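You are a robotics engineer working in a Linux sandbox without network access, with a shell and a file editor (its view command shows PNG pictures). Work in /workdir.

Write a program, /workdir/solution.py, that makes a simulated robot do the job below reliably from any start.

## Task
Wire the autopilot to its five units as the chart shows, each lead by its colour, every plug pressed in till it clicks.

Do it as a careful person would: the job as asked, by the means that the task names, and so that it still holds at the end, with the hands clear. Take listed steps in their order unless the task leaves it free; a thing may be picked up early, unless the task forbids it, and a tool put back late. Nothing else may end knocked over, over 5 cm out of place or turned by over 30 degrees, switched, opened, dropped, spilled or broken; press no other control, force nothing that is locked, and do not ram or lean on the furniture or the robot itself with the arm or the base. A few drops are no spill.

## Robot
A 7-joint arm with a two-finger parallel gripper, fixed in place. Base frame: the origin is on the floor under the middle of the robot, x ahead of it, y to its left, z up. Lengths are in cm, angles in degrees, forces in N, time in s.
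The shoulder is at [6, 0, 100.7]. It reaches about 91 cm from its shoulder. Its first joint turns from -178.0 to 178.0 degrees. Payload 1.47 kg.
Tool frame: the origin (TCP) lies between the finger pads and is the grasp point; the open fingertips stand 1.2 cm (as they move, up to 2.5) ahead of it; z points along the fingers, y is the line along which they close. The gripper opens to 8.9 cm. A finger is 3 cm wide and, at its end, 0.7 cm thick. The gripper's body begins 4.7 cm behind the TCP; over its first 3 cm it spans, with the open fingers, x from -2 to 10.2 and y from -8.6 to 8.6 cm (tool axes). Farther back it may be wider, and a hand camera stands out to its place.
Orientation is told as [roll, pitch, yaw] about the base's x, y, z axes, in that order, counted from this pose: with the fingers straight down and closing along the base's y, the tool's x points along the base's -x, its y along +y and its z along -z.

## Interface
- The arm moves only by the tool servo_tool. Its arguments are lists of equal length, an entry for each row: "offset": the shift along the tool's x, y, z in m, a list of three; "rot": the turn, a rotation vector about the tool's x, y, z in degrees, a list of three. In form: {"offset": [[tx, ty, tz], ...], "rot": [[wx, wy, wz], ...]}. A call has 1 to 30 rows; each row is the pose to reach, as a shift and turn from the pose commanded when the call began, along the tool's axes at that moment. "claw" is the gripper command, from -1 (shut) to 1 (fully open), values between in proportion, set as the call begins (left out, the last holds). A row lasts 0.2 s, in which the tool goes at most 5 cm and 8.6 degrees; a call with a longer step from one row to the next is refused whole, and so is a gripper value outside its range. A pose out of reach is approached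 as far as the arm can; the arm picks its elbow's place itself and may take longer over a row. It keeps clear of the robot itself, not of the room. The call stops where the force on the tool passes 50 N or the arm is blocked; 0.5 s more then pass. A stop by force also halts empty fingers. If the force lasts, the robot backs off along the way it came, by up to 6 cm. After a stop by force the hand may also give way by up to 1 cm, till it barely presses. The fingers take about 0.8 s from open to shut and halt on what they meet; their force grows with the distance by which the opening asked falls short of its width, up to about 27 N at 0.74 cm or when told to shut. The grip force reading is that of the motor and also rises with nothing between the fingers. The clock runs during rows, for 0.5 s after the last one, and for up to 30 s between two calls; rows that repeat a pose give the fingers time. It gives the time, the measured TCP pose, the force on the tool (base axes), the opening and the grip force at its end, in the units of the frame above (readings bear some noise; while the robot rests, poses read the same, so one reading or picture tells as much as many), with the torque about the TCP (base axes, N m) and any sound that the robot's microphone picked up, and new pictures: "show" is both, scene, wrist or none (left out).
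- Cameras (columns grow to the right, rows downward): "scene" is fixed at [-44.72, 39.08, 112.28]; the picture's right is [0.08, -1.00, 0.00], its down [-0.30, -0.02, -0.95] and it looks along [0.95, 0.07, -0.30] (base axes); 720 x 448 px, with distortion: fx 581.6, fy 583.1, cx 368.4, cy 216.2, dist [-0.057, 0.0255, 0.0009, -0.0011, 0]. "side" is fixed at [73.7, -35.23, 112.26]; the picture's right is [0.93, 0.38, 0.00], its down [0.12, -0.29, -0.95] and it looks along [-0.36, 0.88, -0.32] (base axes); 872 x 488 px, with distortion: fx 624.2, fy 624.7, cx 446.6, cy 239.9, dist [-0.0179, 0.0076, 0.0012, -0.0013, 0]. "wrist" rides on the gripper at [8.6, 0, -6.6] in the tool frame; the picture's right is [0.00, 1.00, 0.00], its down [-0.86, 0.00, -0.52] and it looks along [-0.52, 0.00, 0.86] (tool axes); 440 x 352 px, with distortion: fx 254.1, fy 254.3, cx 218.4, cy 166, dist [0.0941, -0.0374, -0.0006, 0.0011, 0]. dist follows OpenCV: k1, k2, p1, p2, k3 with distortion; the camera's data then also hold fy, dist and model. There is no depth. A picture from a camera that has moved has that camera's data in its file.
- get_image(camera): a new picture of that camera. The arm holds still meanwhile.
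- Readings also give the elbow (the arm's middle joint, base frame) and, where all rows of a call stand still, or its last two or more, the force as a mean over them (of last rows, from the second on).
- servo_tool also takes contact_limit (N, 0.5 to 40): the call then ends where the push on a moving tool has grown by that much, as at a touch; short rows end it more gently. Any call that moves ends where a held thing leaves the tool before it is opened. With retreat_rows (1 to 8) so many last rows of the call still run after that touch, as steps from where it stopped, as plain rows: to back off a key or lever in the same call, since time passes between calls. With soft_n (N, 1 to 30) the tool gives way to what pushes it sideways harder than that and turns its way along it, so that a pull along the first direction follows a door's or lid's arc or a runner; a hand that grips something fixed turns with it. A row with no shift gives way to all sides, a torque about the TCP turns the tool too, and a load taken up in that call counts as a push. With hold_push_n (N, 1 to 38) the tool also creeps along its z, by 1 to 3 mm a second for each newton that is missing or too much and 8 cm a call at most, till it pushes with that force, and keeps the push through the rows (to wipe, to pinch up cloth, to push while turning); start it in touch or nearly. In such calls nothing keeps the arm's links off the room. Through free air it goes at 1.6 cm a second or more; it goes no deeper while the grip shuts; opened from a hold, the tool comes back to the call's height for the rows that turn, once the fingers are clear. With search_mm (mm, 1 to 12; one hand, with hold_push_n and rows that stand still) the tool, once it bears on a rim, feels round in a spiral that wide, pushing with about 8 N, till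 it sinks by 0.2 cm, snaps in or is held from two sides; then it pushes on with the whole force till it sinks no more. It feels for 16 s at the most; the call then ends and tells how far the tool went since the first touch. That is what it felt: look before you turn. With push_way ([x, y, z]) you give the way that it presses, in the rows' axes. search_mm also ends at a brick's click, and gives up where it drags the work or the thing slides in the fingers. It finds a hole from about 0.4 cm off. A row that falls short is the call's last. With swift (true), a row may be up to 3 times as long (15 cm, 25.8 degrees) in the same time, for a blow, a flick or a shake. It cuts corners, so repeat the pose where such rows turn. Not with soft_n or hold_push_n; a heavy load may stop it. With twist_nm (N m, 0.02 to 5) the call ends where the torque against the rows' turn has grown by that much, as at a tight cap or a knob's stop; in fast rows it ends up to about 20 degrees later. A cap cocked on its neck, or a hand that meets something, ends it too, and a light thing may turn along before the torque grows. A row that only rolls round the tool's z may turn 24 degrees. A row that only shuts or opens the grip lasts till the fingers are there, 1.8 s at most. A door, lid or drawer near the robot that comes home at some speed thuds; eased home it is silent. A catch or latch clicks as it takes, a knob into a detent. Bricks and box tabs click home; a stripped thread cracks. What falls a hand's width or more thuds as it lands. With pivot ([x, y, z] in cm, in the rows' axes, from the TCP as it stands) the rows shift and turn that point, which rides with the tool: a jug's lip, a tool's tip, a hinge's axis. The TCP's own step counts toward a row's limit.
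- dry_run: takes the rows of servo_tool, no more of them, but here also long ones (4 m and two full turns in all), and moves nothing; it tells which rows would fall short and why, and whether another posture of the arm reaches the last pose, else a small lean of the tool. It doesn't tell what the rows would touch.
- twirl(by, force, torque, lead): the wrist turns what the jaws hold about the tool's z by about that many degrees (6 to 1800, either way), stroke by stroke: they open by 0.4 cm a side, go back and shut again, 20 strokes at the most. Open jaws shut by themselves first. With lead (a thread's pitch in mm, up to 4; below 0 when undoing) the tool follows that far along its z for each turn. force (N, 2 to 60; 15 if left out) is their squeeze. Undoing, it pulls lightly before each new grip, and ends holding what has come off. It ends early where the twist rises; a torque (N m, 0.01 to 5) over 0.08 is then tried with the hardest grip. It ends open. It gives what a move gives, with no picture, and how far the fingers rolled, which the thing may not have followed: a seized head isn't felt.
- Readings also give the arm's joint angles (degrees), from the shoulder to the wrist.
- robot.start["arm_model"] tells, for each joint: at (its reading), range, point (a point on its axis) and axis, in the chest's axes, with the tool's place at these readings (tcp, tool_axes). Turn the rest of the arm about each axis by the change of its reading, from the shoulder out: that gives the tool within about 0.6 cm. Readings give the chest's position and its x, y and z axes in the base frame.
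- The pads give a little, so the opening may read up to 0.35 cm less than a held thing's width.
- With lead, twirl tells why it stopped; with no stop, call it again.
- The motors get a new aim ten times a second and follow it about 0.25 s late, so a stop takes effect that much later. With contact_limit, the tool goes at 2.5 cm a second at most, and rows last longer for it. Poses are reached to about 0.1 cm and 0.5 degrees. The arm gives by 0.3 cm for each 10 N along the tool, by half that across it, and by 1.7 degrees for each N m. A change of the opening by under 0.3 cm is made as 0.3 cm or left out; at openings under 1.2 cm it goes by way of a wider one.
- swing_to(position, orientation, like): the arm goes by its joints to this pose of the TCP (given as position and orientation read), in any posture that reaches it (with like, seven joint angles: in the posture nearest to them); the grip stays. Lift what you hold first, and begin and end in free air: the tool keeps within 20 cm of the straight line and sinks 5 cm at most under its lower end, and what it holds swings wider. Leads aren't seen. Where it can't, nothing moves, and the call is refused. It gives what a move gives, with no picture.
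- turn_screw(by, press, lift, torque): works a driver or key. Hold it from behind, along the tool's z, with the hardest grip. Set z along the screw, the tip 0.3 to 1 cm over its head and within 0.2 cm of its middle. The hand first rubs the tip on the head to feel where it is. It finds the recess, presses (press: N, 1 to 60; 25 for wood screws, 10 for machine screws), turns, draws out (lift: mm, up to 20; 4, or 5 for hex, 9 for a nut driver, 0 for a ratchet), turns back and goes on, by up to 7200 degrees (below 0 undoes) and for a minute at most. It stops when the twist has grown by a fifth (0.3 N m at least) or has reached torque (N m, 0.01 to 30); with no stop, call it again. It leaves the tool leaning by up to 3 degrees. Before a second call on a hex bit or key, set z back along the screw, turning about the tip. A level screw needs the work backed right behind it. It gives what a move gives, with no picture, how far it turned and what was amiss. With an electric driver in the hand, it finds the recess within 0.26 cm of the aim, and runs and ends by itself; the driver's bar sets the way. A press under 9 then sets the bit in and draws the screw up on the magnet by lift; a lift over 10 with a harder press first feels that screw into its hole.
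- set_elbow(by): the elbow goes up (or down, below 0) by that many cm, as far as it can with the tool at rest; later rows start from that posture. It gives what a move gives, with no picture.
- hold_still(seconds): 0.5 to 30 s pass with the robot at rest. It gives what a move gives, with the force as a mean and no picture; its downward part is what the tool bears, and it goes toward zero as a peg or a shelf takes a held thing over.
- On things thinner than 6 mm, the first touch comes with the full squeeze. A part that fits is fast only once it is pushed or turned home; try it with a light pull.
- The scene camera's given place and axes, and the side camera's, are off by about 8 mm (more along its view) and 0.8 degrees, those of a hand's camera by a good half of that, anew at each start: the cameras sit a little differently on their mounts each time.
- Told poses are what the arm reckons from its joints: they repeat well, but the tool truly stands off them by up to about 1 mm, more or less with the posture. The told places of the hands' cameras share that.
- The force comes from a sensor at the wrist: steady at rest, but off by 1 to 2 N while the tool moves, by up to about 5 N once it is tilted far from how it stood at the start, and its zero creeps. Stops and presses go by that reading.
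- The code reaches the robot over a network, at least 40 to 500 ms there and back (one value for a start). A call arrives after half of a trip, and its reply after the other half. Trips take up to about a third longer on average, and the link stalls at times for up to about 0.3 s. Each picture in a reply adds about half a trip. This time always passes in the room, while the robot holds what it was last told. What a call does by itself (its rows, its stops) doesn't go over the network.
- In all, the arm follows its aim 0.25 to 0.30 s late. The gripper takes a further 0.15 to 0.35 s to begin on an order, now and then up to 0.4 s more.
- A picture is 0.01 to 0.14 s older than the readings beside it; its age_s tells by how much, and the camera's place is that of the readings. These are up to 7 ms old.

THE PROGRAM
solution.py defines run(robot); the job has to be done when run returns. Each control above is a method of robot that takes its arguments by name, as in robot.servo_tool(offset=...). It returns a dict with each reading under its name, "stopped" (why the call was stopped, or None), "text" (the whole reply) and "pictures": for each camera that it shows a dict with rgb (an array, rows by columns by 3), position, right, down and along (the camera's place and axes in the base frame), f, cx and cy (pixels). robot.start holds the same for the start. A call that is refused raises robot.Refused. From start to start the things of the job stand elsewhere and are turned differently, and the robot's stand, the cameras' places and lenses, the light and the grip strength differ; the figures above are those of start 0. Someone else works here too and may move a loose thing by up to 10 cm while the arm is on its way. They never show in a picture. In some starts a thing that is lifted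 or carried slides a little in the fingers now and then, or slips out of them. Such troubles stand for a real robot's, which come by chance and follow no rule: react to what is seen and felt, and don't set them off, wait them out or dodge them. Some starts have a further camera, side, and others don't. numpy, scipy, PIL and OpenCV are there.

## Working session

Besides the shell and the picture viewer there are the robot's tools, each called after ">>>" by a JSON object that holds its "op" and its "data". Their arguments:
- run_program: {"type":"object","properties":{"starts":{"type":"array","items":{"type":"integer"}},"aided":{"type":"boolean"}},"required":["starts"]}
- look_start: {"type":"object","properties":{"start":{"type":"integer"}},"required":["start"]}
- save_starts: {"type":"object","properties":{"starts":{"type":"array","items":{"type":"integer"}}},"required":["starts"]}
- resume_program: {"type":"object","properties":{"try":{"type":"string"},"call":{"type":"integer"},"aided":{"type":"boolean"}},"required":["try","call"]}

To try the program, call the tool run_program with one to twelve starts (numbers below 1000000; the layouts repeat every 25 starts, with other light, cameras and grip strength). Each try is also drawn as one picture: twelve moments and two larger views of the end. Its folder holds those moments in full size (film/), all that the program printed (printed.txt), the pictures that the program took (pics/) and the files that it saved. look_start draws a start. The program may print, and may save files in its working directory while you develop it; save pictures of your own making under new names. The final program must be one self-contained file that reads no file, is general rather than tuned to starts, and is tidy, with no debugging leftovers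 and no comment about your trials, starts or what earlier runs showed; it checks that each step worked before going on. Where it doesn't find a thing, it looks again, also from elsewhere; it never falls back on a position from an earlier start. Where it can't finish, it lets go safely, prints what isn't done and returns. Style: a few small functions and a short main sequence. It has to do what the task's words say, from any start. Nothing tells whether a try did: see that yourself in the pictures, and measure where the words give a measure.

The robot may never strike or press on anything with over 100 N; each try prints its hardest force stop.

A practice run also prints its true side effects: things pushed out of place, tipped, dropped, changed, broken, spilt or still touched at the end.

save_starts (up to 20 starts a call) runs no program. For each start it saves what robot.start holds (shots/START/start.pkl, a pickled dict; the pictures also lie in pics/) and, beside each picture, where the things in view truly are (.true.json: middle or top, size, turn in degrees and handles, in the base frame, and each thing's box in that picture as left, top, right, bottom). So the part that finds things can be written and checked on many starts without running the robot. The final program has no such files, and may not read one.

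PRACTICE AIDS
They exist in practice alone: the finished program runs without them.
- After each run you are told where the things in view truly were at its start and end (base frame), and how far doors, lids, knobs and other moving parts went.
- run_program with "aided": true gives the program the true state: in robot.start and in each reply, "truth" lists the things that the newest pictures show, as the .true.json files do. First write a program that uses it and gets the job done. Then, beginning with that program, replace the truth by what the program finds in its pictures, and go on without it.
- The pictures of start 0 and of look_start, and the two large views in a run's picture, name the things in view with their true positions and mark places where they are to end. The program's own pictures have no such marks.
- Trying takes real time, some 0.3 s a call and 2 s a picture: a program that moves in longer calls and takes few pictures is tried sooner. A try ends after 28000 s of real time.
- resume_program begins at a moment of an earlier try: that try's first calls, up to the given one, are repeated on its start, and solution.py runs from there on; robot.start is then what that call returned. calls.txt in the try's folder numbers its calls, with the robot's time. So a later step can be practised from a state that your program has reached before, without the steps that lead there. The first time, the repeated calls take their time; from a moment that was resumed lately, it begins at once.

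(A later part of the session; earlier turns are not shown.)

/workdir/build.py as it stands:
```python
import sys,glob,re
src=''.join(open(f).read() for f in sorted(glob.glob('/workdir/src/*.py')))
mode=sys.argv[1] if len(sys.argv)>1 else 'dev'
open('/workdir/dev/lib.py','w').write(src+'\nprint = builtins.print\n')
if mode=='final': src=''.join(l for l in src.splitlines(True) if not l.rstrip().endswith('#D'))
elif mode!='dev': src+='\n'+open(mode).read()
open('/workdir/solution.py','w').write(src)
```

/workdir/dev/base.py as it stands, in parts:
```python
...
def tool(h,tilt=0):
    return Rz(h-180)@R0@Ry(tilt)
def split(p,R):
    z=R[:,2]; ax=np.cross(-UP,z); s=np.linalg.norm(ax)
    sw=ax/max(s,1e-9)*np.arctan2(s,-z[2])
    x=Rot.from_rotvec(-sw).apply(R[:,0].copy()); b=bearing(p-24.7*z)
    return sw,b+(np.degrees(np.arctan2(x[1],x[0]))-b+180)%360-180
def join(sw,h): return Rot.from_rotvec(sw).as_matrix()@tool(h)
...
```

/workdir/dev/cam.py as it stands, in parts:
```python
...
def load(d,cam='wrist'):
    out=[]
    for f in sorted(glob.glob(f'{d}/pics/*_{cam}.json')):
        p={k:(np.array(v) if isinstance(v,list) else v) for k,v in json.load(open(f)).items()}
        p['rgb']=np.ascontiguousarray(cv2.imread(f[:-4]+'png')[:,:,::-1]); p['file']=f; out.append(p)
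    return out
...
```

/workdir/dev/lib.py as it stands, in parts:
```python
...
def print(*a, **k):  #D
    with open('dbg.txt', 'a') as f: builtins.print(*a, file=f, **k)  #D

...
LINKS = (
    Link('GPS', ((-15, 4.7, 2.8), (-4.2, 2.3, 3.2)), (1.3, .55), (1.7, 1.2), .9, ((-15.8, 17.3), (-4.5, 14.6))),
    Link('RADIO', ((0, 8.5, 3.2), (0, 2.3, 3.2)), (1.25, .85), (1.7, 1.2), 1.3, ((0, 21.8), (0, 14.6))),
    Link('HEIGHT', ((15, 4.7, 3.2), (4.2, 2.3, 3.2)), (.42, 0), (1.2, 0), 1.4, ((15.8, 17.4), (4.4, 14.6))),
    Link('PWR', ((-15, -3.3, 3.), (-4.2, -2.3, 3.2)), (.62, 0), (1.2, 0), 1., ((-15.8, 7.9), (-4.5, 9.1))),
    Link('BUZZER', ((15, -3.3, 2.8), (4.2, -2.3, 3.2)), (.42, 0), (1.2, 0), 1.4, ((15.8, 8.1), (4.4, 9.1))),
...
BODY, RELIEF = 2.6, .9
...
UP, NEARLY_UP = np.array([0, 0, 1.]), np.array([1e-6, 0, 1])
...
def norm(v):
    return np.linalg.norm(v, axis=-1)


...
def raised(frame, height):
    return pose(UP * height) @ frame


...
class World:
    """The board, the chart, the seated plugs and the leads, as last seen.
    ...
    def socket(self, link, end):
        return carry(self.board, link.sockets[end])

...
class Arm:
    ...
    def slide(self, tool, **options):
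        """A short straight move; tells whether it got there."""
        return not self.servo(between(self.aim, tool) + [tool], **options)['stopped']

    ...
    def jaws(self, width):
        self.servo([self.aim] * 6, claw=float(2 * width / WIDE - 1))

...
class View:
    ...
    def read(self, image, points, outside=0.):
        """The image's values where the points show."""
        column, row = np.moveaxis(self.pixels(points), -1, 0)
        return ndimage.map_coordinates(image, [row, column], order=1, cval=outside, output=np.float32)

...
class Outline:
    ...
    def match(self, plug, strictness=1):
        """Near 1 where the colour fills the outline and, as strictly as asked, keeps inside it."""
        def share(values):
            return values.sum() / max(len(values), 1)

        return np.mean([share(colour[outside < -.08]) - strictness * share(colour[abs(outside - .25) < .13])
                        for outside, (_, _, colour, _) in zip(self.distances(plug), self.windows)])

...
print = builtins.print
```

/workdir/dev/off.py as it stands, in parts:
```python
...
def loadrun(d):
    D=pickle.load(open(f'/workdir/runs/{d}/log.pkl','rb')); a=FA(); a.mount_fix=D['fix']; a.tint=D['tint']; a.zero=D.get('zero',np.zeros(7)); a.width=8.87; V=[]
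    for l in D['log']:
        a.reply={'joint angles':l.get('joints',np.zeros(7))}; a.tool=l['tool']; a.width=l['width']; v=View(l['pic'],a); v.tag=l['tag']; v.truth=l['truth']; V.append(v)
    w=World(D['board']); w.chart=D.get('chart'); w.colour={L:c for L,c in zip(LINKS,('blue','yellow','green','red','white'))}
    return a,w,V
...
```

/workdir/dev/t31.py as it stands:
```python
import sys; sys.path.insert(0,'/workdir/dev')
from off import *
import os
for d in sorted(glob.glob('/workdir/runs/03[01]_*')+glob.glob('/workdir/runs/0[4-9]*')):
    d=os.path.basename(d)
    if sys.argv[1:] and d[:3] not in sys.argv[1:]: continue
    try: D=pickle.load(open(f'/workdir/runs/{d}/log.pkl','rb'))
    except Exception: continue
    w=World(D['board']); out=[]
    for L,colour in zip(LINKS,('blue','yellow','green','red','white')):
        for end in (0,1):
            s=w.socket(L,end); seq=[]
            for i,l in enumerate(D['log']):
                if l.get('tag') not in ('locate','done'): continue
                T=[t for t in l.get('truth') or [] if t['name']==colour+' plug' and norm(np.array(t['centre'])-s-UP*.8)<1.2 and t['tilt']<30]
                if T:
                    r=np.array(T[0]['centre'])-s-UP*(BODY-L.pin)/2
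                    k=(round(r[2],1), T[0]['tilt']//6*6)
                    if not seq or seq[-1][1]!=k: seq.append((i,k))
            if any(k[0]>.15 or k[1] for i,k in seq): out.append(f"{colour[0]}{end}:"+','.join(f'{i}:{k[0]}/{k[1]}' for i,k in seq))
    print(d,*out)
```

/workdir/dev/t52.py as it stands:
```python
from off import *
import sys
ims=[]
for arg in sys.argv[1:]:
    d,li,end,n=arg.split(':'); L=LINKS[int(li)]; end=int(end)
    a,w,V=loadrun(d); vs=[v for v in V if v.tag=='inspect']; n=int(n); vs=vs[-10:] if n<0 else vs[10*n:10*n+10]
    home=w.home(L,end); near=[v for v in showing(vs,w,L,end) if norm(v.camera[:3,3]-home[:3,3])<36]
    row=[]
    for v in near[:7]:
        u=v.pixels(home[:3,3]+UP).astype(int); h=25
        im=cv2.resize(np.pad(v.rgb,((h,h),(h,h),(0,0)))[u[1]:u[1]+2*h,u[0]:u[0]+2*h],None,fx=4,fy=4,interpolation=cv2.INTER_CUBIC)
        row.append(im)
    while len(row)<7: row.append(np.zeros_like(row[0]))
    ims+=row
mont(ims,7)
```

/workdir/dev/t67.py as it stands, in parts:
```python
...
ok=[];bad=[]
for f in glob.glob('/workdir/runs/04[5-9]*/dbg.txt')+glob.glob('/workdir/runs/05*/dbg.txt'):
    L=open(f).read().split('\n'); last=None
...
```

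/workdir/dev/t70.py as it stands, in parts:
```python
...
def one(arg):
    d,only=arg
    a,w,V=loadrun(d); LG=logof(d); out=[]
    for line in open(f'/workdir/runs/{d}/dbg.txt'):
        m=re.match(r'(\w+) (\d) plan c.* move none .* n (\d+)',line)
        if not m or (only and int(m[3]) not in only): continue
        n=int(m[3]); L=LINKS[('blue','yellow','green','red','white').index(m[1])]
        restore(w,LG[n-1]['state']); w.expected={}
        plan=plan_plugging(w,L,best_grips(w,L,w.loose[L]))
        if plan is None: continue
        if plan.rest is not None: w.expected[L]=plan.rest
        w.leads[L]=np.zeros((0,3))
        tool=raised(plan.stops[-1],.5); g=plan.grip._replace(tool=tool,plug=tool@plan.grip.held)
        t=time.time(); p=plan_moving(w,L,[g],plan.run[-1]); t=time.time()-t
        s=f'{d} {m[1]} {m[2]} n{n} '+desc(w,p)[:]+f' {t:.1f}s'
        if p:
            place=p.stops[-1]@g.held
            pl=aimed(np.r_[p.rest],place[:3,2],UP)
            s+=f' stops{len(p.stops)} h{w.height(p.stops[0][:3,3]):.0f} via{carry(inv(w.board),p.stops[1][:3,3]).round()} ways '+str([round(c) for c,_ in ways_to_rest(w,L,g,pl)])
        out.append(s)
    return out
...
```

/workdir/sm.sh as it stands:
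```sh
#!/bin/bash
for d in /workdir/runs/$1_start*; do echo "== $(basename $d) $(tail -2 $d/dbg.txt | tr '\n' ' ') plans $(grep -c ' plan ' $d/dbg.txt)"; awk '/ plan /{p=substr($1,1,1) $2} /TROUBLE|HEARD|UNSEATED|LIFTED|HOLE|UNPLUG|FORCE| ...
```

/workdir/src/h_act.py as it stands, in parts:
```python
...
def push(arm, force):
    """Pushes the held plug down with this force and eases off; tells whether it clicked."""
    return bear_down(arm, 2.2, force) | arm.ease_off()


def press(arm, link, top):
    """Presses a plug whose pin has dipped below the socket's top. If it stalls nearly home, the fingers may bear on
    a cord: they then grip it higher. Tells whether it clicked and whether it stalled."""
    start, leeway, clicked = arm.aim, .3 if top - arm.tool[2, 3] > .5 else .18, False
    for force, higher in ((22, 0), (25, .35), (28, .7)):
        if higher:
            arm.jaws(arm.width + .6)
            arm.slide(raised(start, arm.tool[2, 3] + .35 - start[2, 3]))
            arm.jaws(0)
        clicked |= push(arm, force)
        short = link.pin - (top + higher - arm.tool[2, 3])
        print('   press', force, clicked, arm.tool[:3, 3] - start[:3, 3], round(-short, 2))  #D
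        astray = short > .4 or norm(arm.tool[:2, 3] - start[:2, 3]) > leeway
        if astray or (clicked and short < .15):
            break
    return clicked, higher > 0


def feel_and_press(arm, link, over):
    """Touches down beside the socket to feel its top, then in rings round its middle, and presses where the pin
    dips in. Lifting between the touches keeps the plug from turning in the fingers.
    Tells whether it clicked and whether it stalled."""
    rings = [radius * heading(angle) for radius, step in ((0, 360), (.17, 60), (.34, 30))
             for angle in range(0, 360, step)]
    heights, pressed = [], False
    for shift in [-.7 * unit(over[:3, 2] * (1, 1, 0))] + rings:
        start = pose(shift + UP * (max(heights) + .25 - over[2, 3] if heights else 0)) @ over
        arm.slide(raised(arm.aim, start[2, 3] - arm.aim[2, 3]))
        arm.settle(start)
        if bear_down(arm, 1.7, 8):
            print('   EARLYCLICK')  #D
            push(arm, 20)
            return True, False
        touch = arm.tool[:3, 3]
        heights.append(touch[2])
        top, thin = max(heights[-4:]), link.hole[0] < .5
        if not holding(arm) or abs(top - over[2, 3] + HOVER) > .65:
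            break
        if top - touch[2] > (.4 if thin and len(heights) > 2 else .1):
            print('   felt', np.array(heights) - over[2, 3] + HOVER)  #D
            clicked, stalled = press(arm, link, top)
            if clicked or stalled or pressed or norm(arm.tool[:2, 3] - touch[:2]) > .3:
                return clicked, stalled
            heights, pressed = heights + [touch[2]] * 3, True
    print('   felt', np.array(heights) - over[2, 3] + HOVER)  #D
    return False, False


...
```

View /workdir/dev/v.png

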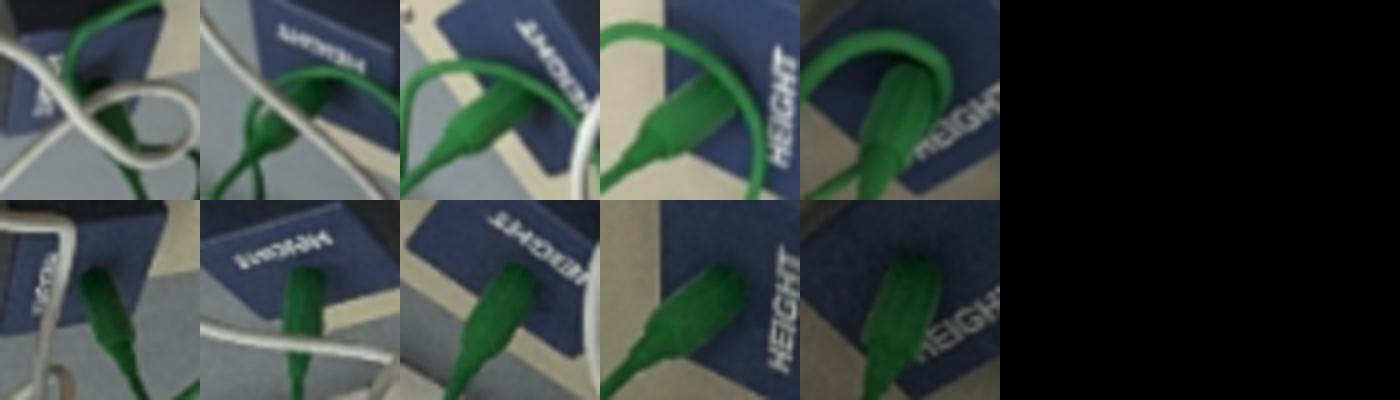

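```bash
cd /workdir/dev && cat > t73.py <<'EOF'
from off import *
import re,builtins; P=builtins.print
for d in sorted(glob.glob('/workdir/runs/04[5-9]_*')+glob.glob('/workdir/runs/05*')):
    try: txt=open(d+'/dbg.txt').read().split('\n')
    except Exception: continue
    if not any(re.match(r'   press 2[58]',l) for l in txt): continue
    try: D=pickle.load(open(d+'/log.pkl','rb'))
    except Exception: continue
    w=World(D['board']); cur=None; rows=[]
    for l in txt+['x 0 plan n 99999']:
        m=re.match(r'(\w+) (\d) plan .*n (\d+)$',l)
        if m:
            if cur and any(p[0]!='22' for p in cur['p']): cur['next']=int(m[3]); rows.append(cur)
            cur=dict(c=m[1],e=int(m[2]),n=int(m[3]),p=[],g='')
        elif cur and l.startswith('   then'): cur['g']=' '.join(l.split()[3:6])
        elif cur and l.startswith('   press'): cur['p'].append((l.split()[1],l.split()[2][0],l.split()[-1]))
    for r in rows:
        L=LINKS[('blue','yellow','green','red','white').index(r['c'])]; s=w.socket(L,r['e']); z=[]
        for l in D['log'][r['n']:r['next']+1]:
            T=[t for t in l.get('truth') or [] if t['name']==r['c']+' plug' and norm(np.array(t['centre'])-s-UP*.8)<1.2]
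            if T and l.get('tag') in ('locate','done','inspect'): z.append(round(T[0]['centre'][2]-s[2]-(BODY-L.pin)/2,2))
        P(d[-12:],r['c'],r['e'],r['g'],' '.join('/'.join(p) for p in r['p']),'lift',z[:1])
EOF
python3 t73.py
```

```text
045_start200 blue 1 a45B b0 w1.2 22/F/-0.21 25/T/-0.27 lift [np.float64(0.04)]
045_start200 green 1 a23A b0 w1.2 22/F/-0.92 22/F/0.31 25/F/0.26 28/F/0.23 lift [np.float64(-0.01)]
045_start205 green 1 a55B b0 w1.2 22/F/-0.08 22/F/-0.26 25/F/-0.49 lift [np.float64(-0.04)]
045_start205 white 1 a45B b1 w1.2 22/F/0.31 22/F/-0.24 25/F/-0.24 28/T/-0.24 lift [np.float64(-0.04)]
045_start207 blue 1 a45B b1 w1.7 22/F/-0.31 25/T/0.1 lift [np.float64(0.04)]
046_start226 yellow 1 a28A b1 w1.7 22/F/-0.27 25/T/0.29 lift [np.float64(0.07)]
046_start228 yellow 1 a35A b1 w1.7 22/F/-0.25 25/T/0.31 lift [np.float64(0.03)]
046_start229 green 0 a14A b1 w1.2 22/F/-0.25 25/T/0.01 lift [np.float64(-0.01)]
046_start238 yellow 1 a23A b-1 w1.2 22/F/-1.14 22/F/-0.31 25/T/-0.13 lift [np.float64(-0.0)]
046_start242 blue 1 a45B b-0 w1.2 22/F/-0.11 25/T/-0.1 lift [np.float64(-0.0)]
046_start244 white 1 a35A b-1 w1.2 22/F/-0.21 25/F/-0.35 28/F/-0.47 22/F/-0.22 25/F/-0.38 28/F/-0.49 lift []
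046_start246 yellow 1 a14A b1 w1.7 22/F/-0.14 25/T/0.26 lift [np.float64(-0.04)]
048_start229 red 0 a14A b-1 w1.2 22/F/-0.36 25/T/0.23 lift [np.float64(-0.01)]
048_start250 yellow 0 a45B b1 w1.2 22/F/-0.18 25/F/-0.26 28/T/0.03 lift [np.float64(0.0)]
048_start269 white 1 a14A b1 w1.2 22/F/-0.15 25/F/0.01 lift []
048_start272 red 1 a45B b-1 w1.2 22/F/-0.25 25/F/-0.32 28/T/-0.41 lift [np.float64(0.11)]
052_start304 yellow 1 a28A b1 w1.7 22/F/-0.27 25/T/0.09 lift [np.float64(-0.01)]
052_start313 yellow 1 a28A b1 w1.7 22/F/-0.02 25/T/0.25 lift [np.float64(0.01)]
052_start319 white 1 a14A b1 w1.2 22/F/0.05 22/F/0.05 25/F/-0.09 28/T/-0.08 lift [np.float64(0.26)]
052_start319 white 1 a35A b-1 w1.2 22/F/-0.39 25/T/-0.09 lift [np.float64(-0.04)]
054_start304 yellow 1 a28A b1 w1.7 22/F/-0.29 25/T/0.1 lift [np.float64(-0.09)]
054_start306 yellow 0 a35A b-1 w1.7 22/F/-0.37 25/T/0.32 lift [np.float64(0.04)]
054_start306 white 1 a14A b1 w1.2 22/F/-0.33 25/T/0.12 lift [np.float64(-0.01)]
054_start319 yellow 0 a60B b-1 w1.7 22/F/-0.1 25/T/0.35 lift [np.float64(0.01)]
054_start319 white 1 a14A b1 w1.2 22/F/-0.15 25/F/-0.04 22/F/-0.07 25/F/-0.21 28/T/-0.14 lift [np.float64(0.16)]
054_start319 white 1 a35A b-1 w1.2 22/F/-0.17 25/F/-0.2 28/F/-0.24 lift []
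055_start341 green 0 a55B b-1 w1.2 22/F/0.1 25/F/0.29 28/F/0.36 22/F/0.24 25/F/0.08 28/F/0.18 lift [np.float64(0.4)]
055_start341 white 1 a14A b1 w1.2 22/F/-0.07 25/T/-0.19 lift [np.float64(0.2)]
055_start346 yellow 0 a55B b-1 w1.7 22/F/-0.05 25/T/0.1 lift [np.float64(0.05)]
056_start319 white 1 a14A b1 w1.2 22/F/0.04 25/F/0.15 28/F/0.74 lift []
056_start341 green 0 a60B b-1 w1.2 22/F/0.0 25/T/0.73 lift [np.float64(0.2)]
```

```bash
cd /workdir && python3 - <<'EOF'
def between(fn,a,b,new):
    s=open(fn).read(); i=s.index(a); j=s.index(b,i); open(fn,'w').write(s[:i]+new+s[j:])
between('src/h_act.py','def press(arm','def feel_and_press','''def press(arm, link, top):
    """Presses a plug whose pin has dipped below the socket's top; tells whether it clicked and whether it stalled.
    If it stalls nearly home, the fingers may bear on a cord: they then grip it higher.
    But a round plug that the hand takes all the way down without a click has a cord under it."""
    start, leeway, clicked = arm.aim, .3 if top - arm.tool[2, 3] > .5 else .18, False
    for force, higher in ((22, 0), (25, .35), (28, .7)):
        if higher:
            arm.jaws(arm.width + .6)
            arm.slide(raised(start, arm.tool[2, 3] + .35 - start[2, 3]))
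            arm.jaws(0)
        clicked |= push(arm, force)
        short = link.pin - (top + higher - arm.tool[2, 3])
        print('   press', force, clicked, arm.tool[:3, 3] - start[:3, 3], round(-short, 2))  #D
        astray = short > .4 or norm(arm.tool[:2, 3] - start[:2, 3]) > leeway
        if astray or (short < .19 and (clicked or not link.body[1])):
            break
    return clicked, higher > 0 or (short < .4 and not clicked)


''')
EOF
python3 build.py
```

```text
(no output)
```

>>> {"op": "run_program", "data": {"starts": [350,351,353,354,359,360,361,363,364,366,369,370], "aided": true}}

```text
start 350: the program ran to its end; ended at 2040 s after 1101 calls; force stops 0; side effects: none; picture: runs/057_start350/film.png
truly, at the start (base frame, cm): red lead middle [13.0, 65.5, 73.3]; red plug middle [18.3, 58.3, 73.6], turned -130.0 degrees; red plug middle [21.1, 61.6, 73.6], turned -130.0 degrees; blue lead middle [20.2, 69.3, 73.3]; blue plug middle [26.1, 62.6, 73.6], turned -124.0 degrees; blue plug middle [28.6, 66.2, 73.6], turned -124.0 degrees; yellow lead middle [23.9, 76.6, 73.3]; yellow plug middle [31.8, 72.0, 73.6], turned -106.0 degrees; yellow plug middle [33.0, 76.2, 73.6], turned -106.0 degrees; green lead middle [73.1, 28.7, 73.3]; green plug middle [65.1, 33.1, 73.6], turned 47.0 degrees; green plug middle [68.0, 36.4, 73.6], turned 47.0 degrees; white lead middle [65.2, 20.8, 73.3]; white plug middle [56.6, 24.0, 73.6], turned 56.0 degrees; white plug middle [59.1, 27.7, 73.6], turned 56.0 degrees
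truly, at the end (base frame, cm): red lead middle [35.7, 51.7, 81.9]; red plug middle [37.4, 46.1, 77.0], turned 171.0 degrees; red plug middle [29.0, 53.1, 76.8], turned 121.0 degrees; blue lead middle [37.6, 54.2, 79.1]; blue plug middle [34.7, 58.7, 76.7], turned 135.0 degrees; blue plug middle [40.7, 49.5, 77.1], turned -44.0 degrees; yellow lead middle [50.0, 48.5, 80.1]; yellow plug middle [48.0, 50.8, 76.9], turned 134.0 degrees; yellow plug middle [43.6, 46.5, 76.9], turned 135.0 degrees; green lead middle [50.4, 42.3, 79.5]; green plug middle [55.9, 37.5, 76.8], turned 166.0 degrees; green plug middle [46.6, 43.5, 76.8], turned -17.0 degrees; white lead middle [48.7, 38.8, 80.9]; white plug middle [43.3, 40.2, 76.8], turned 128.0 degrees; white plug middle [50.3, 31.9, 76.4], turned 167.0 degrees; wiring chart middle [64.9, 59.4, 87.5], turned -40.0 degrees

start 351: the program ran to its end; ended at 1429 s after 733 calls; force stops 0; side effects: none; picture: runs/057_start351/film.png
truly, at the start (base frame, cm): red lead middle [4.5, 57.8, 73.3]; red plug middle [10.7, 51.2, 73.6], turned -123.0 degrees; red plug middle [13.1, 54.9, 73.6], turned -123.0 degrees; blue lead middle [14.9, 62.9, 73.3]; blue plug middle [19.6, 55.2, 73.6], turned -134.0 degrees; blue plug middle [22.7, 58.4, 73.6], turned -134.0 degrees; yellow lead middle [18.9, 70.5, 73.3]; yellow plug middle [23.5, 62.5, 73.6], turned -136.0 degrees; yellow plug middle [26.7, 65.6, 73.6], turned -136.0 degrees; green lead middle [66.5, 18.0, 73.3]; green plug middle [58.1, 21.8, 73.6], turned 52.0 degrees; green plug middle [60.8, 25.3, 73.6], turned 52.0 degrees; white lead middle [59.8, 11.8, 73.3]; white plug middle [51.1, 14.7, 73.6], turned 58.0 degrees; white plug middle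 [53.4, 18.5, 73.6], turned 58.0 degrees; wiring chart middle [50.7, 58.9, 87.5], turned -39.0 degrees
truly, at the end (base frame, cm): red lead middle [28.3, 41.3, 79.4]; red plug middle [30.3, 39.1, 77.0], turned 66.0 degrees; red plug middle [22.0, 46.0, 76.8], turned 58.0 degrees; blue lead middle [33.3, 48.4, 82.7]; blue plug middle [33.6, 42.3, 77.1], turned 135.0 degrees; blue plug middle [27.6, 51.6, 76.7], turned 134.0 degrees; yellow lead middle [39.1, 44.5, 84.4]; yellow plug middle [36.5, 39.4, 76.9], turned 134.0 degrees; yellow plug middle [40.9, 43.7, 76.9], turned 135.0 degrees; green lead middle [45.7, 36.3, 81.8]; green plug middle [39.5, 36.4, 76.8], turned -143.0 degrees; green plug middle [48.9, 30.5, 76.8], turned 165.0 degrees; white lead middle [41.3, 31.7, 80.1]; white plug middle [36.3, 33.1, 76.8], turned -158.0 degrees; white plug middle [43.2, 24.8, 76.4], turned 164.0 degrees; wiring chart middle [50.7, 58.9, 87.5], turned -39.0 degrees

start 353: the program ran to its end; ended at 2196 s after 1322 calls; force stops 0; side effects: none; picture: runs/057_start353/film.png
truly, at the start (base frame, cm): red lead middle [5.0, 53.4, 73.3]; red plug middle [10.0, 45.9, 73.6], turned -132.0 degrees; red plug middle [12.9, 49.2, 73.6], turned -132.0 degrees; blue lead middle [15.1, 55.9, 73.3]; blue plug middle [19.5, 48.0, 73.6], turned -137.0 degrees; blue plug middle [22.6, 51.0, 73.6], turned -138.0 degrees; yellow lead middle [17.2, 63.0, 73.3]; yellow plug middle [23.9, 56.8, 73.6], turned -120.0 degrees; yellow plug middle [25.8, 60.0, 73.6], turned -121.0 degrees; green lead middle [66.0, 15.6, 73.3]; green plug middle [57.4, 19.0, 73.6], turned 55.0 degrees; green plug middle [60.0, 22.6, 73.6], turned 55.0 degrees; white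 lead middle [61.5, 10.1, 73.3]; white plug middle [52.3, 11.0, 73.6], turned 71.0 degrees; white plug middle [53.7, 15.2, 73.6], turned 71.0 degrees
truly, at the end (base frame, cm): red lead middle [28.6, 35.8, 79.3]; red plug middle [30.3, 32.0, 77.0], turned 172.0 degrees; red plug middle [22.0, 39.0, 76.8], turned 40.0 degrees; blue lead middle [33.4, 41.5, 80.0]; blue plug middle [33.5, 35.3, 77.1], turned 136.0 degrees; blue plug middle [27.6, 44.6, 76.7], turned 134.0 degrees; yellow lead middle [41.8, 35.8, 79.4]; yellow plug middle [40.9, 36.7, 76.9], turned -46.0 degrees; yellow plug middle [36.5, 32.3, 76.9], turned -45.0 degrees; green lead middle [45.5, 28.9, 79.8]; green plug middle [39.5, 29.3, 77.0], turned -118.0 degrees; green plug middle [48.9, 23.4, 76.8], turned -162.0 degrees; white lead middle [37.2, 22.1, 78.3]; white plug middle [43.2, 17.7, 76.4], turned -179.0 degrees; white plug middle [36.3, 26.1, 76.8], turned -22.0 degrees; wiring chart middle [54.4, 47.0, 87.5], turned -46.0 degrees

start 354: the program ran to its end; ended at 1355 s after 777 calls; force stops 0; side effects: none; picture: runs/057_start354/film.png
truly, at the start (base frame, cm): red lead middle [14.3, 49.3, 73.3]; red plug middle [19.4, 41.9, 73.6], turned -132.0 degrees; red plug middle [22.3, 45.2, 73.6], turned -132.0 degrees; blue lead middle [19.1, 58.6, 73.3]; blue plug middle [23.3, 50.7, 73.6], turned -138.0 degrees; blue plug middle [26.6, 53.6, 73.6], turned -138.0 degrees; yellow lead middle [31.8, 66.9, 73.3]; yellow plug middle [34.2, 58.0, 73.6], turned -151.0 degrees; yellow plug middle [38.0, 60.2, 73.6], turned -151.0 degrees; green lead middle [73.9, 16.2, 73.3]; green plug middle [64.7, 16.8, 73.6], turned 73.0 degrees; green plug middle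 [66.0, 21.0, 73.6], turned 73.0 degrees; white lead middle [65.4, 7.1, 73.3]; white plug middle [56.8, 10.4, 73.6], turned 55.0 degrees; white plug middle [59.3, 14.1, 73.6], turned 55.0 degrees; wiring chart middle [64.1, 39.0, 87.5], turned -48.0 degrees
truly, at the end (base frame, cm): red lead middle [36.2, 36.5, 80.5]; red plug middle [37.4, 32.0, 77.0], turned -174.0 degrees; red plug middle [29.1, 39.0, 76.8], turned 75.0 degrees; blue lead middle [39.8, 41.1, 84.1]; blue plug middle [40.6, 35.3, 77.1], turned -45.0 degrees; blue plug middle [34.7, 44.6, 76.7], turned 135.0 degrees; yellow lead middle [49.4, 35.3, 83.2]; yellow plug middle [48.0, 36.7, 76.9], turned 135.0 degrees; yellow plug middle [43.6, 32.3, 76.9], turned 135.0 degrees; green lead middle [53.1, 26.9, 79.6]; green plug middle [55.9, 23.4, 76.8], turned -178.0 degrees; green plug middle [46.6, 29.3, 76.8], turned 35.0 degrees; white lead middle [50.2, 23.3, 81.3]; white plug middle [43.3, 26.1, 76.8], turned -177.0 degrees; white plug middle [50.3, 17.8, 76.4], turned -178.0 degrees; wiring chart middle [64.1, 39.0, 87.5], turned -48.0 degrees

start 359: the program ran to its end; ended at 1591 s after 935 calls; force stops 0; side effects: none; picture: runs/057_start359/film.png
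truly, at the start (base frame, cm): red lead middle [9.2, 58.7, 73.3]; red plug middle [13.1, 50.6, 73.6], turned -141.0 degrees; red plug middle [16.5, 53.4, 73.6], turned -141.0 degrees; blue lead middle [17.0, 60.0, 73.3]; blue plug middle [22.2, 52.6, 73.6], turned -130.0 degrees; blue plug middle [25.1, 56.0, 73.6], turned -130.0 degrees; yellow lead middle [22.8, 66.4, 73.3]; yellow plug middle [27.5, 58.5, 73.6], turned -135.0 degrees; yellow plug middle [30.6, 61.6, 73.6], turned -135.0 degrees; green lead middle [65.0, 13.2, 73.3]; green plug middle [57.2, 18.1, 73.6], turned 44.0 degrees; green plug middle [60.3, 21.2, 73.6], turned 44.0 degrees; white lead middle [56.0, 5.3, 73.3]; white plug middle [50.4, 12.6, 73.6], turned 24.0 degrees; white plug middle [54.4, 14.4, 73.6], turned 24.0 degrees
truly, at the end (base frame, cm): red lead middle [32.5, 39.9, 79.9]; red plug middle [33.9, 35.6, 77.0], turned 173.0 degrees; red plug middle [25.5, 42.5, 76.8], turned 64.0 degrees; blue lead middle [37.0, 45.1, 82.2]; blue plug middle [37.1, 38.8, 77.1], turned 134.0 degrees; blue plug middle [31.2, 48.1, 76.7], turned 134.0 degrees; yellow lead middle [45.8, 38.0, 82.3]; yellow plug middle [44.5, 40.2, 76.9], turned 135.0 degrees; yellow plug middle [40.1, 35.8, 76.9], turned -44.0 degrees; green lead middle [49.1, 32.8, 81.3]; green plug middle [43.1, 32.9, 76.8], turned -142.0 degrees; green plug middle [52.4, 26.9, 76.8], turned -169.0 degrees; white lead middle [43.6, 27.4, 78.1]; white plug middle [39.8, 29.6, 76.8], turned -157.0 degrees; white plug middle [46.8, 21.3, 76.4], turned -167.0 degrees; wiring chart middle [51.9, 55.3, 87.5], turned -43.0 degrees

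start 360: the program ran to its end; ended at 1380 s after 759 calls; force stops 0; side effects: none; picture: runs/057_start360/film.png
truly, at the start (base frame, cm): red lead middle [8.2, 49.1, 73.3]; red plug middle [13.4, 41.7, 73.6], turned -131.0 degrees; red plug middle [16.3, 45.0, 73.6], turned -131.0 degrees; blue lead middle [13.7, 54.5, 73.3]; blue plug middle [19.7, 47.8, 73.6], turned -123.0 degrees; blue plug middle [22.1, 51.5, 73.6], turned -123.0 degrees; yellow lead middle [35.3, 64.3, 73.3]; yellow plug middle [36.1, 55.1, 73.6], turned -161.0 degrees; yellow plug middle [40.3, 56.5, 73.6], turned -161.0 degrees; green lead middle [60.5, 7.0, 73.6]; green plug middle [56.2, 15.2, 73.6], turned 15.0 degrees; green plug middle [60.5, 16.1, 73.6], turned 14.0 degrees; white lead middle [58.3, 6.7, 73.3]; white plug middle [49.2, 6.2, 73.6], turned 77.0 degrees; white plug middle [49.9, 10.8, 73.6], turned 78.0 degrees
truly, at the end (base frame, cm): red lead middle [28.5, 36.9, 80.6]; red plug middle [30.3, 32.0, 77.0], turned 170.0 degrees; red plug middle [22.0, 39.0, 76.8], turned 38.0 degrees; blue lead middle [33.8, 40.7, 82.3]; blue plug middle [27.7, 44.6, 76.7], turned -45.0 degrees; blue plug middle [33.5, 35.2, 77.1], turned 135.0 degrees; yellow lead middle [41.8, 34.4, 79.8]; yellow plug middle [40.9, 36.7, 76.9], turned 135.0 degrees; yellow plug middle [36.6, 32.3, 76.9], turned -45.0 degrees; green lead middle [45.7, 29.2, 81.6]; green plug middle [39.5, 29.3, 76.8], turned -114.0 degrees; green plug middle [48.9, 23.4, 76.8], turned -162.0 degrees; white lead middle [41.1, 24.6, 79.6]; white plug middle [36.3, 26.1, 76.8], turned -157.0 degrees; white plug middle [43.2, 17.8, 76.4], turned 165.0 degrees; wiring chart middle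 [60.6, 37.8, 87.5], turned -52.0 degrees

start 361: the program ran to its end; ended at 1548 s after 798 calls; force stops 0; side effects: none; picture: runs/057_start361/film.png
truly, at the start (base frame, cm): red lead middle [14.0, 55.8, 73.3]; red plug middle [20.4, 49.4, 73.6], turned -121.0 degrees; red plug middle [22.7, 53.2, 73.6], turned -121.0 degrees; blue lead middle [21.6, 64.1, 73.3]; blue plug middle [26.0, 56.2, 73.6], turned -136.0 degrees; blue plug middle [29.2, 59.2, 73.6], turned -136.0 degrees; yellow lead middle [28.4, 63.5, 73.3]; yellow plug middle [34.9, 56.7, 73.6], turned -107.0 degrees; yellow plug middle [36.2, 60.9, 73.6], turned -107.0 degrees; green lead middle [77.3, 19.5, 73.3]; green plug middle [72.8, 27.6, 73.6], turned 15.0 degrees; green plug middle [77.1, 28.7, 73.6], turned 15.0 degrees; white lead middle [63.2, 6.1, 73.3]; white plug middle [58.6, 14.1, 73.6], turned 17.0 degrees; white plug middle [62.8, 15.3, 73.6], turned 17.0 degrees
truly, at the end (base frame, cm): red lead middle [39.7, 40.4, 80.6]; red plug middle [41.0, 35.5, 77.0], turned 174.0 degrees; red plug middle [32.6, 42.5, 76.8], turned 86.0 degrees; blue lead middle [44.3, 44.3, 83.1]; blue plug middle [44.2, 38.8, 77.1], turned 135.0 degrees; blue plug middle [38.3, 48.1, 76.7], turned 135.0 degrees; yellow lead middle [52.8, 39.1, 79.4]; yellow plug middle [51.5, 40.2, 76.9], turned 135.0 degrees; yellow plug middle [47.2, 35.8, 76.9], turned -44.0 degrees; green lead middle [57.0, 31.8, 82.3]; green plug middle [59.5, 26.9, 76.8], turned -163.0 degrees; green plug middle [50.1, 32.9, 76.8], turned 98.0 degrees; white lead middle [52.5, 27.9, 81.4]; white plug middle [46.9, 29.6, 76.8], turned -172.0 degrees; white plug middle [53.8, 21.3, 76.4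], turned 154.0 degrees; wiring chart middle [59.1, 57.4, 87.5], turned -51.0 degrees

start 363: the program ran to its end; ended at 1586 s after 803 calls; force stops 0; side effects: none; picture: runs/057_start363/film.png
truly, at the start (base frame, cm): red lead middle [8.0, 38.8, 73.3]; red plug middle [14.2, 32.2, 73.6], turned -123.0 degrees; red plug middle [16.6, 35.9, 73.6], turned -123.0 degrees; blue lead middle [16.3, 45.4, 73.3]; blue plug middle [22.1, 38.5, 73.6], turned -126.0 degrees; blue plug middle [24.6, 42.1, 73.6], turned -126.0 degrees; yellow lead middle [21.1, 54.3, 73.3]; yellow plug middle [26.4, 46.8, 73.6], turned -130.0 degrees; yellow plug middle [29.3, 50.2, 73.6], turned -130.0 degrees; green lead middle [67.4, -1.3, 73.3]; green plug middle [58.8, 2.0, 73.6], turned 56.0 degrees; green plug middle [61.3, 5.6, 73.6], turned 56.0 degrees; white lead middle [57.8, -5.6, 73.3]; white plug middle [50.2, -0.3, 73.6], turned 42.0 degrees; white plug middle [53.5, 2.6, 73.6], turned 42.0 degrees; wiring chart middle [56.3, 37.2, 87.5], turned -51.0 degrees
truly, at the end (base frame, cm): red lead middle [29.4, 26.5, 81.1]; red plug middle [33.9, 21.4, 77.0], turned 53.0 degrees; red plug middle [25.5, 28.4, 76.8], turned 61.0 degrees; blue lead middle [35.3, 27.1, 79.2]; blue plug middle [37.2, 24.7, 77.1], turned -45.0 degrees; blue plug middle [31.2, 34.0, 76.7], turned 134.0 degrees; yellow lead middle [45.8, 25.1, 83.1]; yellow plug middle [44.5, 26.1, 76.9], turned 135.0 degrees; yellow plug middle [40.1, 21.7, 76.9], turned 135.0 degrees; green lead middle [48.6, 18.4, 81.7]; green plug middle [43.1, 18.7, 76.8], turned -131.0 degrees; green plug middle [52.4, 12.8, 76.8], turned -173.0 degrees; white lead middle [46.6, 12.9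, 81.3]; white plug middle [39.8, 15.5, 76.8], turned -173.0 degrees; white plug middle [46.7, 7.2, 76.4], turned 157.0 degrees; wiring chart middle [56.3, 37.2, 87.5], turned -51.0 degrees

start 364: the program ran to its end; ended at 1290 s after 738 calls; force stops 0; side effects: none; picture: runs/057_start364/film.png
truly, at the start (base frame, cm): red lead middle [11.1, 46.5, 73.3]; red plug middle [15.3, 38.5, 73.6], turned -138.0 degrees; red plug middle [18.6, 41.5, 73.6], turned -138.0 degrees; blue lead middle [16.4, 55.7, 73.3]; blue plug middle [20.3, 47.6, 73.6], turned -140.0 degrees; blue plug middle [23.7, 50.4, 73.6], turned -140.0 degrees; yellow lead middle [23.1, 64.5, 73.3]; yellow plug middle [26.8, 56.1, 73.6], turned -142.0 degrees; yellow plug middle [30.2, 58.9, 73.6], turned -142.0 degrees; green lead middle [67.4, 9.1, 73.3]; green plug middle [58.6, 11.9, 73.6], turned 59.0 degrees; green plug middle [60.9, 15.7, 73.6], turned 59.0 degrees; white lead middle [59.1, 0.7, 73.3]; white plug middle [50.7, 4.6, 73.6], turned 51.0 degrees; white plug middle [53.5, 8.1, 73.6], turned 51.0 degrees; wiring chart middle [55.2, 41.4, 87.5], turned -46.0 degrees
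truly, at the end (base frame, cm): red lead middle [32.0, 30.5, 79.5]; red plug middle [33.9, 28.4, 77.2], turned 129.0 degrees; red plug middle [25.5, 35.4, 76.8], turned 55.0 degrees; blue lead middle [37.3, 38.0, 81.2]; blue plug middle [37.1, 31.7, 77.1], turned 134.0 degrees; blue plug middle [31.2, 41.1, 76.7], turned 135.0 degrees; yellow lead middle [45.7, 31.3, 83.8]; yellow plug middle [44.5, 33.1, 76.9], turned 135.0 degrees; yellow plug middle [40.1, 28.8, 76.9], turned 136.0 degrees; green lead middle [49.1, 25.2, 82.4]; green plug middle [43.1, 25.8, 76.8], turned -130.0 degrees; green plug middle [52.4, 19.9, 76.8], turned 171.0 degrees; white lead middle [46.9, 19.7, 81.2]; white plug middle [39.8, 22.6, 76.8], turned -172.0 degrees; white plug middle [46.7, 14.2, 76.4], turned 153.0 degrees; wiring chart middle [55.2, 41.4, 87.5], turned -46.0 degrees

start 366: the program ran to its end; ended at 1864 s after 964 calls; force stops 0; side effects: none; picture: runs/057_start366/film.png
truly, at the start (base frame, cm): red lead middle [20.6, 45.8, 73.3]; red plug middle [24.3, 37.6, 73.6], turned -142.0 degrees; red plug middle [27.8, 40.3, 73.6], turned -142.0 degrees; blue lead middle [26.1, 51.8, 73.3]; blue plug middle [30.9, 44.2, 73.6], turned -133.0 degrees; blue plug middle [33.9, 47.4, 73.6], turned -133.0 degrees; yellow lead middle [42.4, 55.1, 73.3]; yellow plug middle [48.1, 47.9, 73.6], turned -127.0 degrees; yellow plug middle [50.8, 51.4, 73.6], turned -127.0 degrees; green lead middle [79.7, 6.3, 73.3]; green plug middle [70.7, 8.2, 73.6], turned 65.0 degrees; green plug middle [72.6, 12.1, 73.6], turned 65.0 degrees; white lead middle [70.1, -4.2, 73.3]; white plug middle [62.4, 0.8, 73.6], turned 44.0 degrees; white plug middle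 [65.6, 3.8, 73.6], turned 44.0 degrees; wiring chart middle [73.1, 38.5, 87.5], turned -44.0 degrees
truly, at the end (base frame, cm): red lead middle [41.0, 28.5, 79.1]; red plug middle [36.1, 31.9, 76.8], turned -98.0 degrees; red plug middle [44.5, 25.0, 77.0], turned -48.0 degrees; blue lead middle [48.0, 33.9, 80.4]; blue plug middle [47.7, 28.2, 77.1], turned 135.0 degrees; blue plug middle [41.8, 37.5, 76.6], turned 134.0 degrees; yellow lead middle [55.1, 29.1, 84.3]; yellow plug middle [55.1, 29.6, 76.9], turned 135.0 degrees; yellow plug middle [50.7, 25.2, 76.9], turned 135.0 degrees; green lead middle [59.8, 21.4, 78.6]; green plug middle [53.7, 22.3, 76.8], turned 7.0 degrees; green plug middle [63.0, 16.3, 76.8], turned 128.0 degrees; white lead middle [55.6, 17.7, 80.7]; white plug middle [50.4, 19.0, 76.8], turned -173.0 degrees; white plug middle [57.3, 10.7, 76.4], turned 148.0 degrees; wiring chart middle [73.1, 38.5, 87.5], turned -44.0 degrees

start 369: the program ran to its end; ended at 1530 s after 874 calls; force stops 0; side effects: none; picture: runs/057_start369/film.png
truly, at the start (base frame, cm): red lead middle [18.3, 54.1, 73.3]; red plug middle [23.7, 46.8, 73.6], turned -130.0 degrees; red plug middle [26.5, 50.2, 73.6], turned -130.0 degrees; blue lead middle [28.6, 55.9, 73.3]; blue plug middle [33.4, 48.3, 73.6], turned -133.0 degrees; blue plug middle [36.5, 51.5, 73.6], turned -133.0 degrees; yellow lead middle [38.3, 62.2, 73.3]; yellow plug middle [45.8, 56.8, 73.6], turned -112.0 degrees; yellow plug middle [47.4, 60.8, 73.6], turned -112.0 degrees; green lead middle [82.0, 14.1, 73.3]; green plug middle [72.8, 14.3, 73.6], turned 75.0 degrees; green plug middle [73.9, 18.5, 73.6], turned 75.0 degrees; white lead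 middle [76.1, 3.0, 73.3]; white plug middle [67.3, 5.6, 73.6], turned 60.0 degrees; white plug middle [69.5, 9.4, 73.6], turned 60.0 degrees
truly, at the end (base frame, cm): red lead middle [42.9, 37.5, 81.1]; red plug middle [44.5, 32.0, 77.0], turned 173.0 degrees; red plug middle [36.1, 39.0, 76.8], turned 85.0 degrees; blue lead middle [47.9, 41.2, 81.8]; blue plug middle [47.7, 35.3, 77.1], turned 135.0 degrees; blue plug middle [41.8, 44.6, 76.7], turned 135.0 degrees; yellow lead middle [54.1, 37.5, 82.2]; yellow plug middle [55.1, 36.7, 76.9], turned 135.0 degrees; yellow plug middle [50.7, 32.3, 76.9], turned 135.0 degrees; green lead middle [60.4, 29.9, 82.4]; green plug middle [63.0, 23.4, 76.8], turned -174.0 degrees; green plug middle [53.7, 29.4, 76.8], turned -134.0 degrees; white lead middle [56.2, 24.3, 80.6]; white plug middle [50.4, 26.1, 76.8], turned -173.0 degrees; white plug middle [57.3, 17.7, 76.4], turned 100.0 degrees; wiring chart middle [73.7, 42.6, 87.5], turned -51.0 degrees

start 370: the program ran to its end; ended at 1503 s after 721 calls; force stops 0; side effects: none; picture: runs/057_start370/film.png
truly, at the start (base frame, cm): red lead middle [12.4, 59.3, 73.3]; red plug middle [16.5, 51.3, 73.6], turned -139.0 degrees; red plug middle [19.8, 54.2, 73.6], turned -139.0 degrees; blue lead middle [21.7, 63.4, 73.3]; blue plug middle [26.3, 55.6, 73.6], turned -135.0 degrees; blue plug middle [29.4, 58.7, 73.6], turned -135.0 degrees; yellow lead middle [24.2, 71.0, 73.3]; yellow plug middle [30.3, 64.1, 73.6], turned -124.0 degrees; yellow plug middle [32.8, 67.8, 73.6], turned -124.0 degrees; green lead middle [74.2, 22.5, 73.3]; green plug middle [65.2, 24.6, 73.6], turned 63.0 degrees; green plug middle [67.2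, 28.5, 73.6], turned 63.0 degrees; white lead middle [62.9, 13.2, 73.3]; white plug middle [55.6, 18.8, 73.6], turned 39.0 degrees; white plug middle [59.1, 21.6, 73.6], turned 39.0 degrees; wiring chart middle [56.0, 59.0, 87.5], turned -45.0 degrees
truly, at the end (base frame, cm): red lead middle [35.7, 44.6, 81.6]; red plug middle [37.4, 39.1, 77.0], turned 173.0 degrees; red plug middle [29.1, 46.0, 76.8], turned 93.0 degrees; blue lead middle [40.5, 48.0, 83.1]; blue plug middle [40.6, 42.3, 77.1], turned 136.0 degrees; blue plug middle [34.7, 51.7, 76.7], turned 135.0 degrees; yellow lead middle [48.1, 42.7, 84.6]; yellow plug middle [48.0, 43.8, 76.9], turned 135.0 degrees; yellow plug middle [43.6, 39.4, 76.9], turned 134.0 degrees; green lead middle [50.2, 35.4, 79.9]; green plug middle [55.9, 30.5, 76.8], turned 170.0 degrees; green plug middle [46.6, 36.4, 76.8], turned -54.0 degrees; white lead middle [49.0, 31.5, 81.0]; white plug middle [43.3, 33.1, 76.8], turned 172.0 degrees; white plug middle [50.3, 24.8, 76.4], turned 168.0 degrees; wiring chart middle [56.0, 59.0, 87.5], turned -45.0 degrees
```

```bash
cd /workdir; ./sm.sh 057; grep -H 'lifts\|LIFTED\|EARLY\|REPRESSED\|LEFT' runs/057_*/dbg.txt | cut -c15-; grep -A12 '^green 1 plan' runs/057_start353/dbg.txt | grep -v 'ready\|wind' | cut -c1-150 | tail -12;  grep -A9 '^red 1 plan' runs/057_start364/dbg.txt | grep -v 'ready\|wind' | cut -c1-150 | tail -12; cd dev; python3 t31.py 057; python3 t52.py 057_start353:2:1:-1 057_start364:3:1:-1
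```

```text
== 057_start350 All five leads are wired. t 2040.3  plans 22
b1:HOLE x1;g0:HOLE x1;y0:HEARD pop x1;y1:UNPLUG x1;
== 057_start351 All five leads are wired. t 1428.0  plans 12
r0:arm was stopped: the x1;w0:HOLE x1;
== 057_start353 All five leads are wired. t 2195.7  plans 16
b1:UNSEATED b1 x1;b1:plug did not click x1;w1:LIFTED x1;w1:UNPLUG x1;y0:HEARD pop x1;y0:plug did not click x2;y1:HEARD pop x1;y1:LIFTED x1;y1:UNPLUG x1;y1:plug did not click x1;y1:rise x5;
== 057_start354 All five leads are wired. t 1355.3  plans 13
b1:BYFEEL x1;b1:refused x1;r0:HOLE x1;
== 057_start359 All five leads are wired. t 1590.8  plans 14
b1:HEARD thud x1;b1:arm was stopped: the x1;b1:jammed x2;w1:plug is not where x1;y1:plug did not click x1;
== 057_start360 All five leads are wired. t 1380.2  plans 12
b0:HOLE x1;b1:grip missed the plug x1;
== 057_start361 All five leads are wired. t 1547.3  plans 13
g0:HOLE x1;g1:HOLE x1;
== 057_start363 All five leads are wired. t 1585.9  plans 12
y0:refused x2;y1:refused x3;
== 057_start364 All five leads are wired. t 1289.3  plans 11
b1:BYFEEL x4;b1:refused x4;
== 057_start366 All five leads are wired. t 1863.2  plans 15
r0:plug did not click x1;y1:jammed x8;y1:plug did not click x2;
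== 057_start369 All five leads are wired. t 1530.1  plans 14
w0:is in the way x1;w0:plug did not click x1;
== 057_start370 All five leads are wired. t 1502.7  plans 11

350/dbg.txt:   lifts 9 b0 4/0.08 b1? 7/0.14 g0 5/0.04 g1 7/0.04 r0 4/-0.00 r1 6/0.04 w0 5/-0.00 w1 7/-0.00 y0 4/0.04 y1 9/0.04 []
351/dbg.txt:   lifts 10 b0 5/0.08 b1 7/0.06 g0 5/-0.00 g1 8/0.02 r0 5/0.06 r1 8/0.04 w0 5/-0.00 w1 8/-0.02 y0 6/0.06 y1 10/-0.06 []
353/dbg.txt:  LEFT
353/dbg.txt:  LIFTED 10 b0 5/0.08 b1 7/0.10 g0 5/-0.00 g1 8/0.16 r0 5/0.04 r1 7/0.02 w0 5/-0.02 w1 8/-0.00 y0 8/0.18 y1 10/0.32 ['y1']
353/dbg.txt:  LIFTED 10 b0? 5/0.06 b1? 7/0.10 g0? 5/0.02 g1? 8/0.16 r0? 5/0.02 r1? 7/0.02 w0? 5/-0.00 w1? 8/-0.02 y0? 8/0.24 y1? 10/-0.10 ['y0']
353/dbg.txt:   lifts 10 b0? 5/0.06 b1? 7/0.06 g0? 5/0.02 g1? 8/0.16 r0? 5/0.04 r1? 7/0.04 w0? 5/-0.00 w1? 8/-0.02 y0 8/0.06 y1? 10/0.04 []
354/dbg.txt:   lifts 10 b0 5/0.08 b1 6/0.06 g0 5/-0.00 g1 7/-0.00 r0 5/0.04 r1 8/0.02 w0 5/-0.00 w1? 8/-0.02 y0 4/0.04 y1 10/-0.02 []
359/dbg.txt:   lifts 10 b0 5/0.06 b1 6/0.06 g0 5/-0.00 g1 8/-0.00 r0 5/0.02 r1 8/0.02 w0 5/-0.00 w1 8/-0.00 y0? 5/0.04 y1 10/0.06 []
360/dbg.txt:   lifts 10 b0 5/0.10 b1 7/0.06 g0 5/-0.04 g1 7/0.04 r0 5/0.02 r1 7/-0.00 w0 5/-0.04 w1 8/-0.02 y0 5/0.04 y1 10/-0.14 []
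361/dbg.txt:   lifts 10 b0 5/0.10 b1 8/0.06 g0 5/0.02 g1 7/0.04 r0 5/0.04 r1? 7/0.04 w0 5/-0.02 w1 8/-0.04 y0 5/0.04 y1 10/-0.04 []
363/dbg.txt:   lifts 10 b0 5/0.08 b1 7/-0.04 g0 5/-0.00 g1 7/0.04 r0 5/0.02 r1 6/0.04 w0 5/-0.02 w1 7/-0.02 y0 6/0.04 y1 9/-0.20 []
364/dbg.txt:   lifts 10 b0 5/0.08 b1 7/0.08 g0 5/-0.00 g1 7/0.04 r0 5/0.04 r1 7/0.04 w0 5/-0.00 w1 7/-0.00 y0? 6/0.08 y1 10/0.06 []
366/dbg.txt:   lifts 10 b0 5/0.08 b1 7/0.06 g0 5/0.04 g1 8/0.04 r0 5/0.02 r1 7/0.04 w0 5/0.02 w1 8/0.02 y0 6/0.08 y1 10/-0.10 []
369/dbg.txt:   lifts 10 b0 5/0.08 b1 7/0.08 g0 5/0.14 g1 8/0.04 r0 5/-0.00 r1 7/0.02 w0 5/-0.02 w1 8/-0.04 y0 6/0.04 y1 10/-0.02 []
370/dbg.txt:   lifts 10 b0 5/0.08 b1 7/0.04 g0 5/-0.02 g1 7/-0.00 r0 5/0.04 r1 7/0.02 w0 5/0.02 w1 8/-0.00 y0 8/0.04 y1? 10/-0.08 []
green 1 plan c10 g4 a23A b1 w1.2 at[27 13] y4 dip-0 roll0 move none t 947.5 n 76
   grip 1.13 [-0.01  0.01 -0.06] true[-0.04 -0.02  0.31] tilt 90 vs 90
   then c10 g4 a23A b1 w1.2 at[27 13] y4 dip-0 roll0
   hover 1.13 true[-0.06 -0.04  0.38] tilt 0 vs 0
   felt [ 0.29 -0.56]
   press 22 True [-0.07 -0.04 -1.09] 0.55
red 0 plan c6 g0 a14A b1 w1.2 at[-28  -2] y2 dip-0 roll0 rest[-31  -1] y-105 move none t 1034.5 n 83
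   grip 1.17 [-0.01  0.01 -0.02] true[-0.04  0.08  0.13] tilt 90 vs 90
   then c6 g0 a14A b1 w1.2 at[-28  -2] y2 dip-0 roll0 rest[-31  -1] y33
   hover 1.17 true[-0.05  0.03  0.19] tilt 1 vs 0
red 1 plan c7 g0 a35A b-1 w1.2 at[-27   6] y165 dip16 roll-0 move none t 938.6 n 81
   grip 1.21 [0.03 0.05 0.  ] true[0.03 0.02 0.2 ] tilt 74 vs 74
   then c7 g0 a35A b-1 w1.2 at[-27   6] y166 dip16 roll-0
   hover 1.21 true[ 0.04 -0.07  0.28] tilt 1 vs 0
   felt [ 0.19 -0.2 ]
   press 22 True [-0.05 -0.19 -0.55] -0.06
white 0 plan c5 g0 a14A b-1 w1.2 at[24 -3] y-171 dip-0 roll-0 rest[31  6] y80 move none t 1032.4 n 88
057_start350
057_start351
057_start353 y1:44:0.2/6,65:0.2/0,132:1.1/6,138:0.0/0 g1:79:0.2/0
057_start354
057_start359
057_start360
057_start361
057_start363
057_start364 r1:84:0.2/0
057_start366
057_start369
057_start370
```

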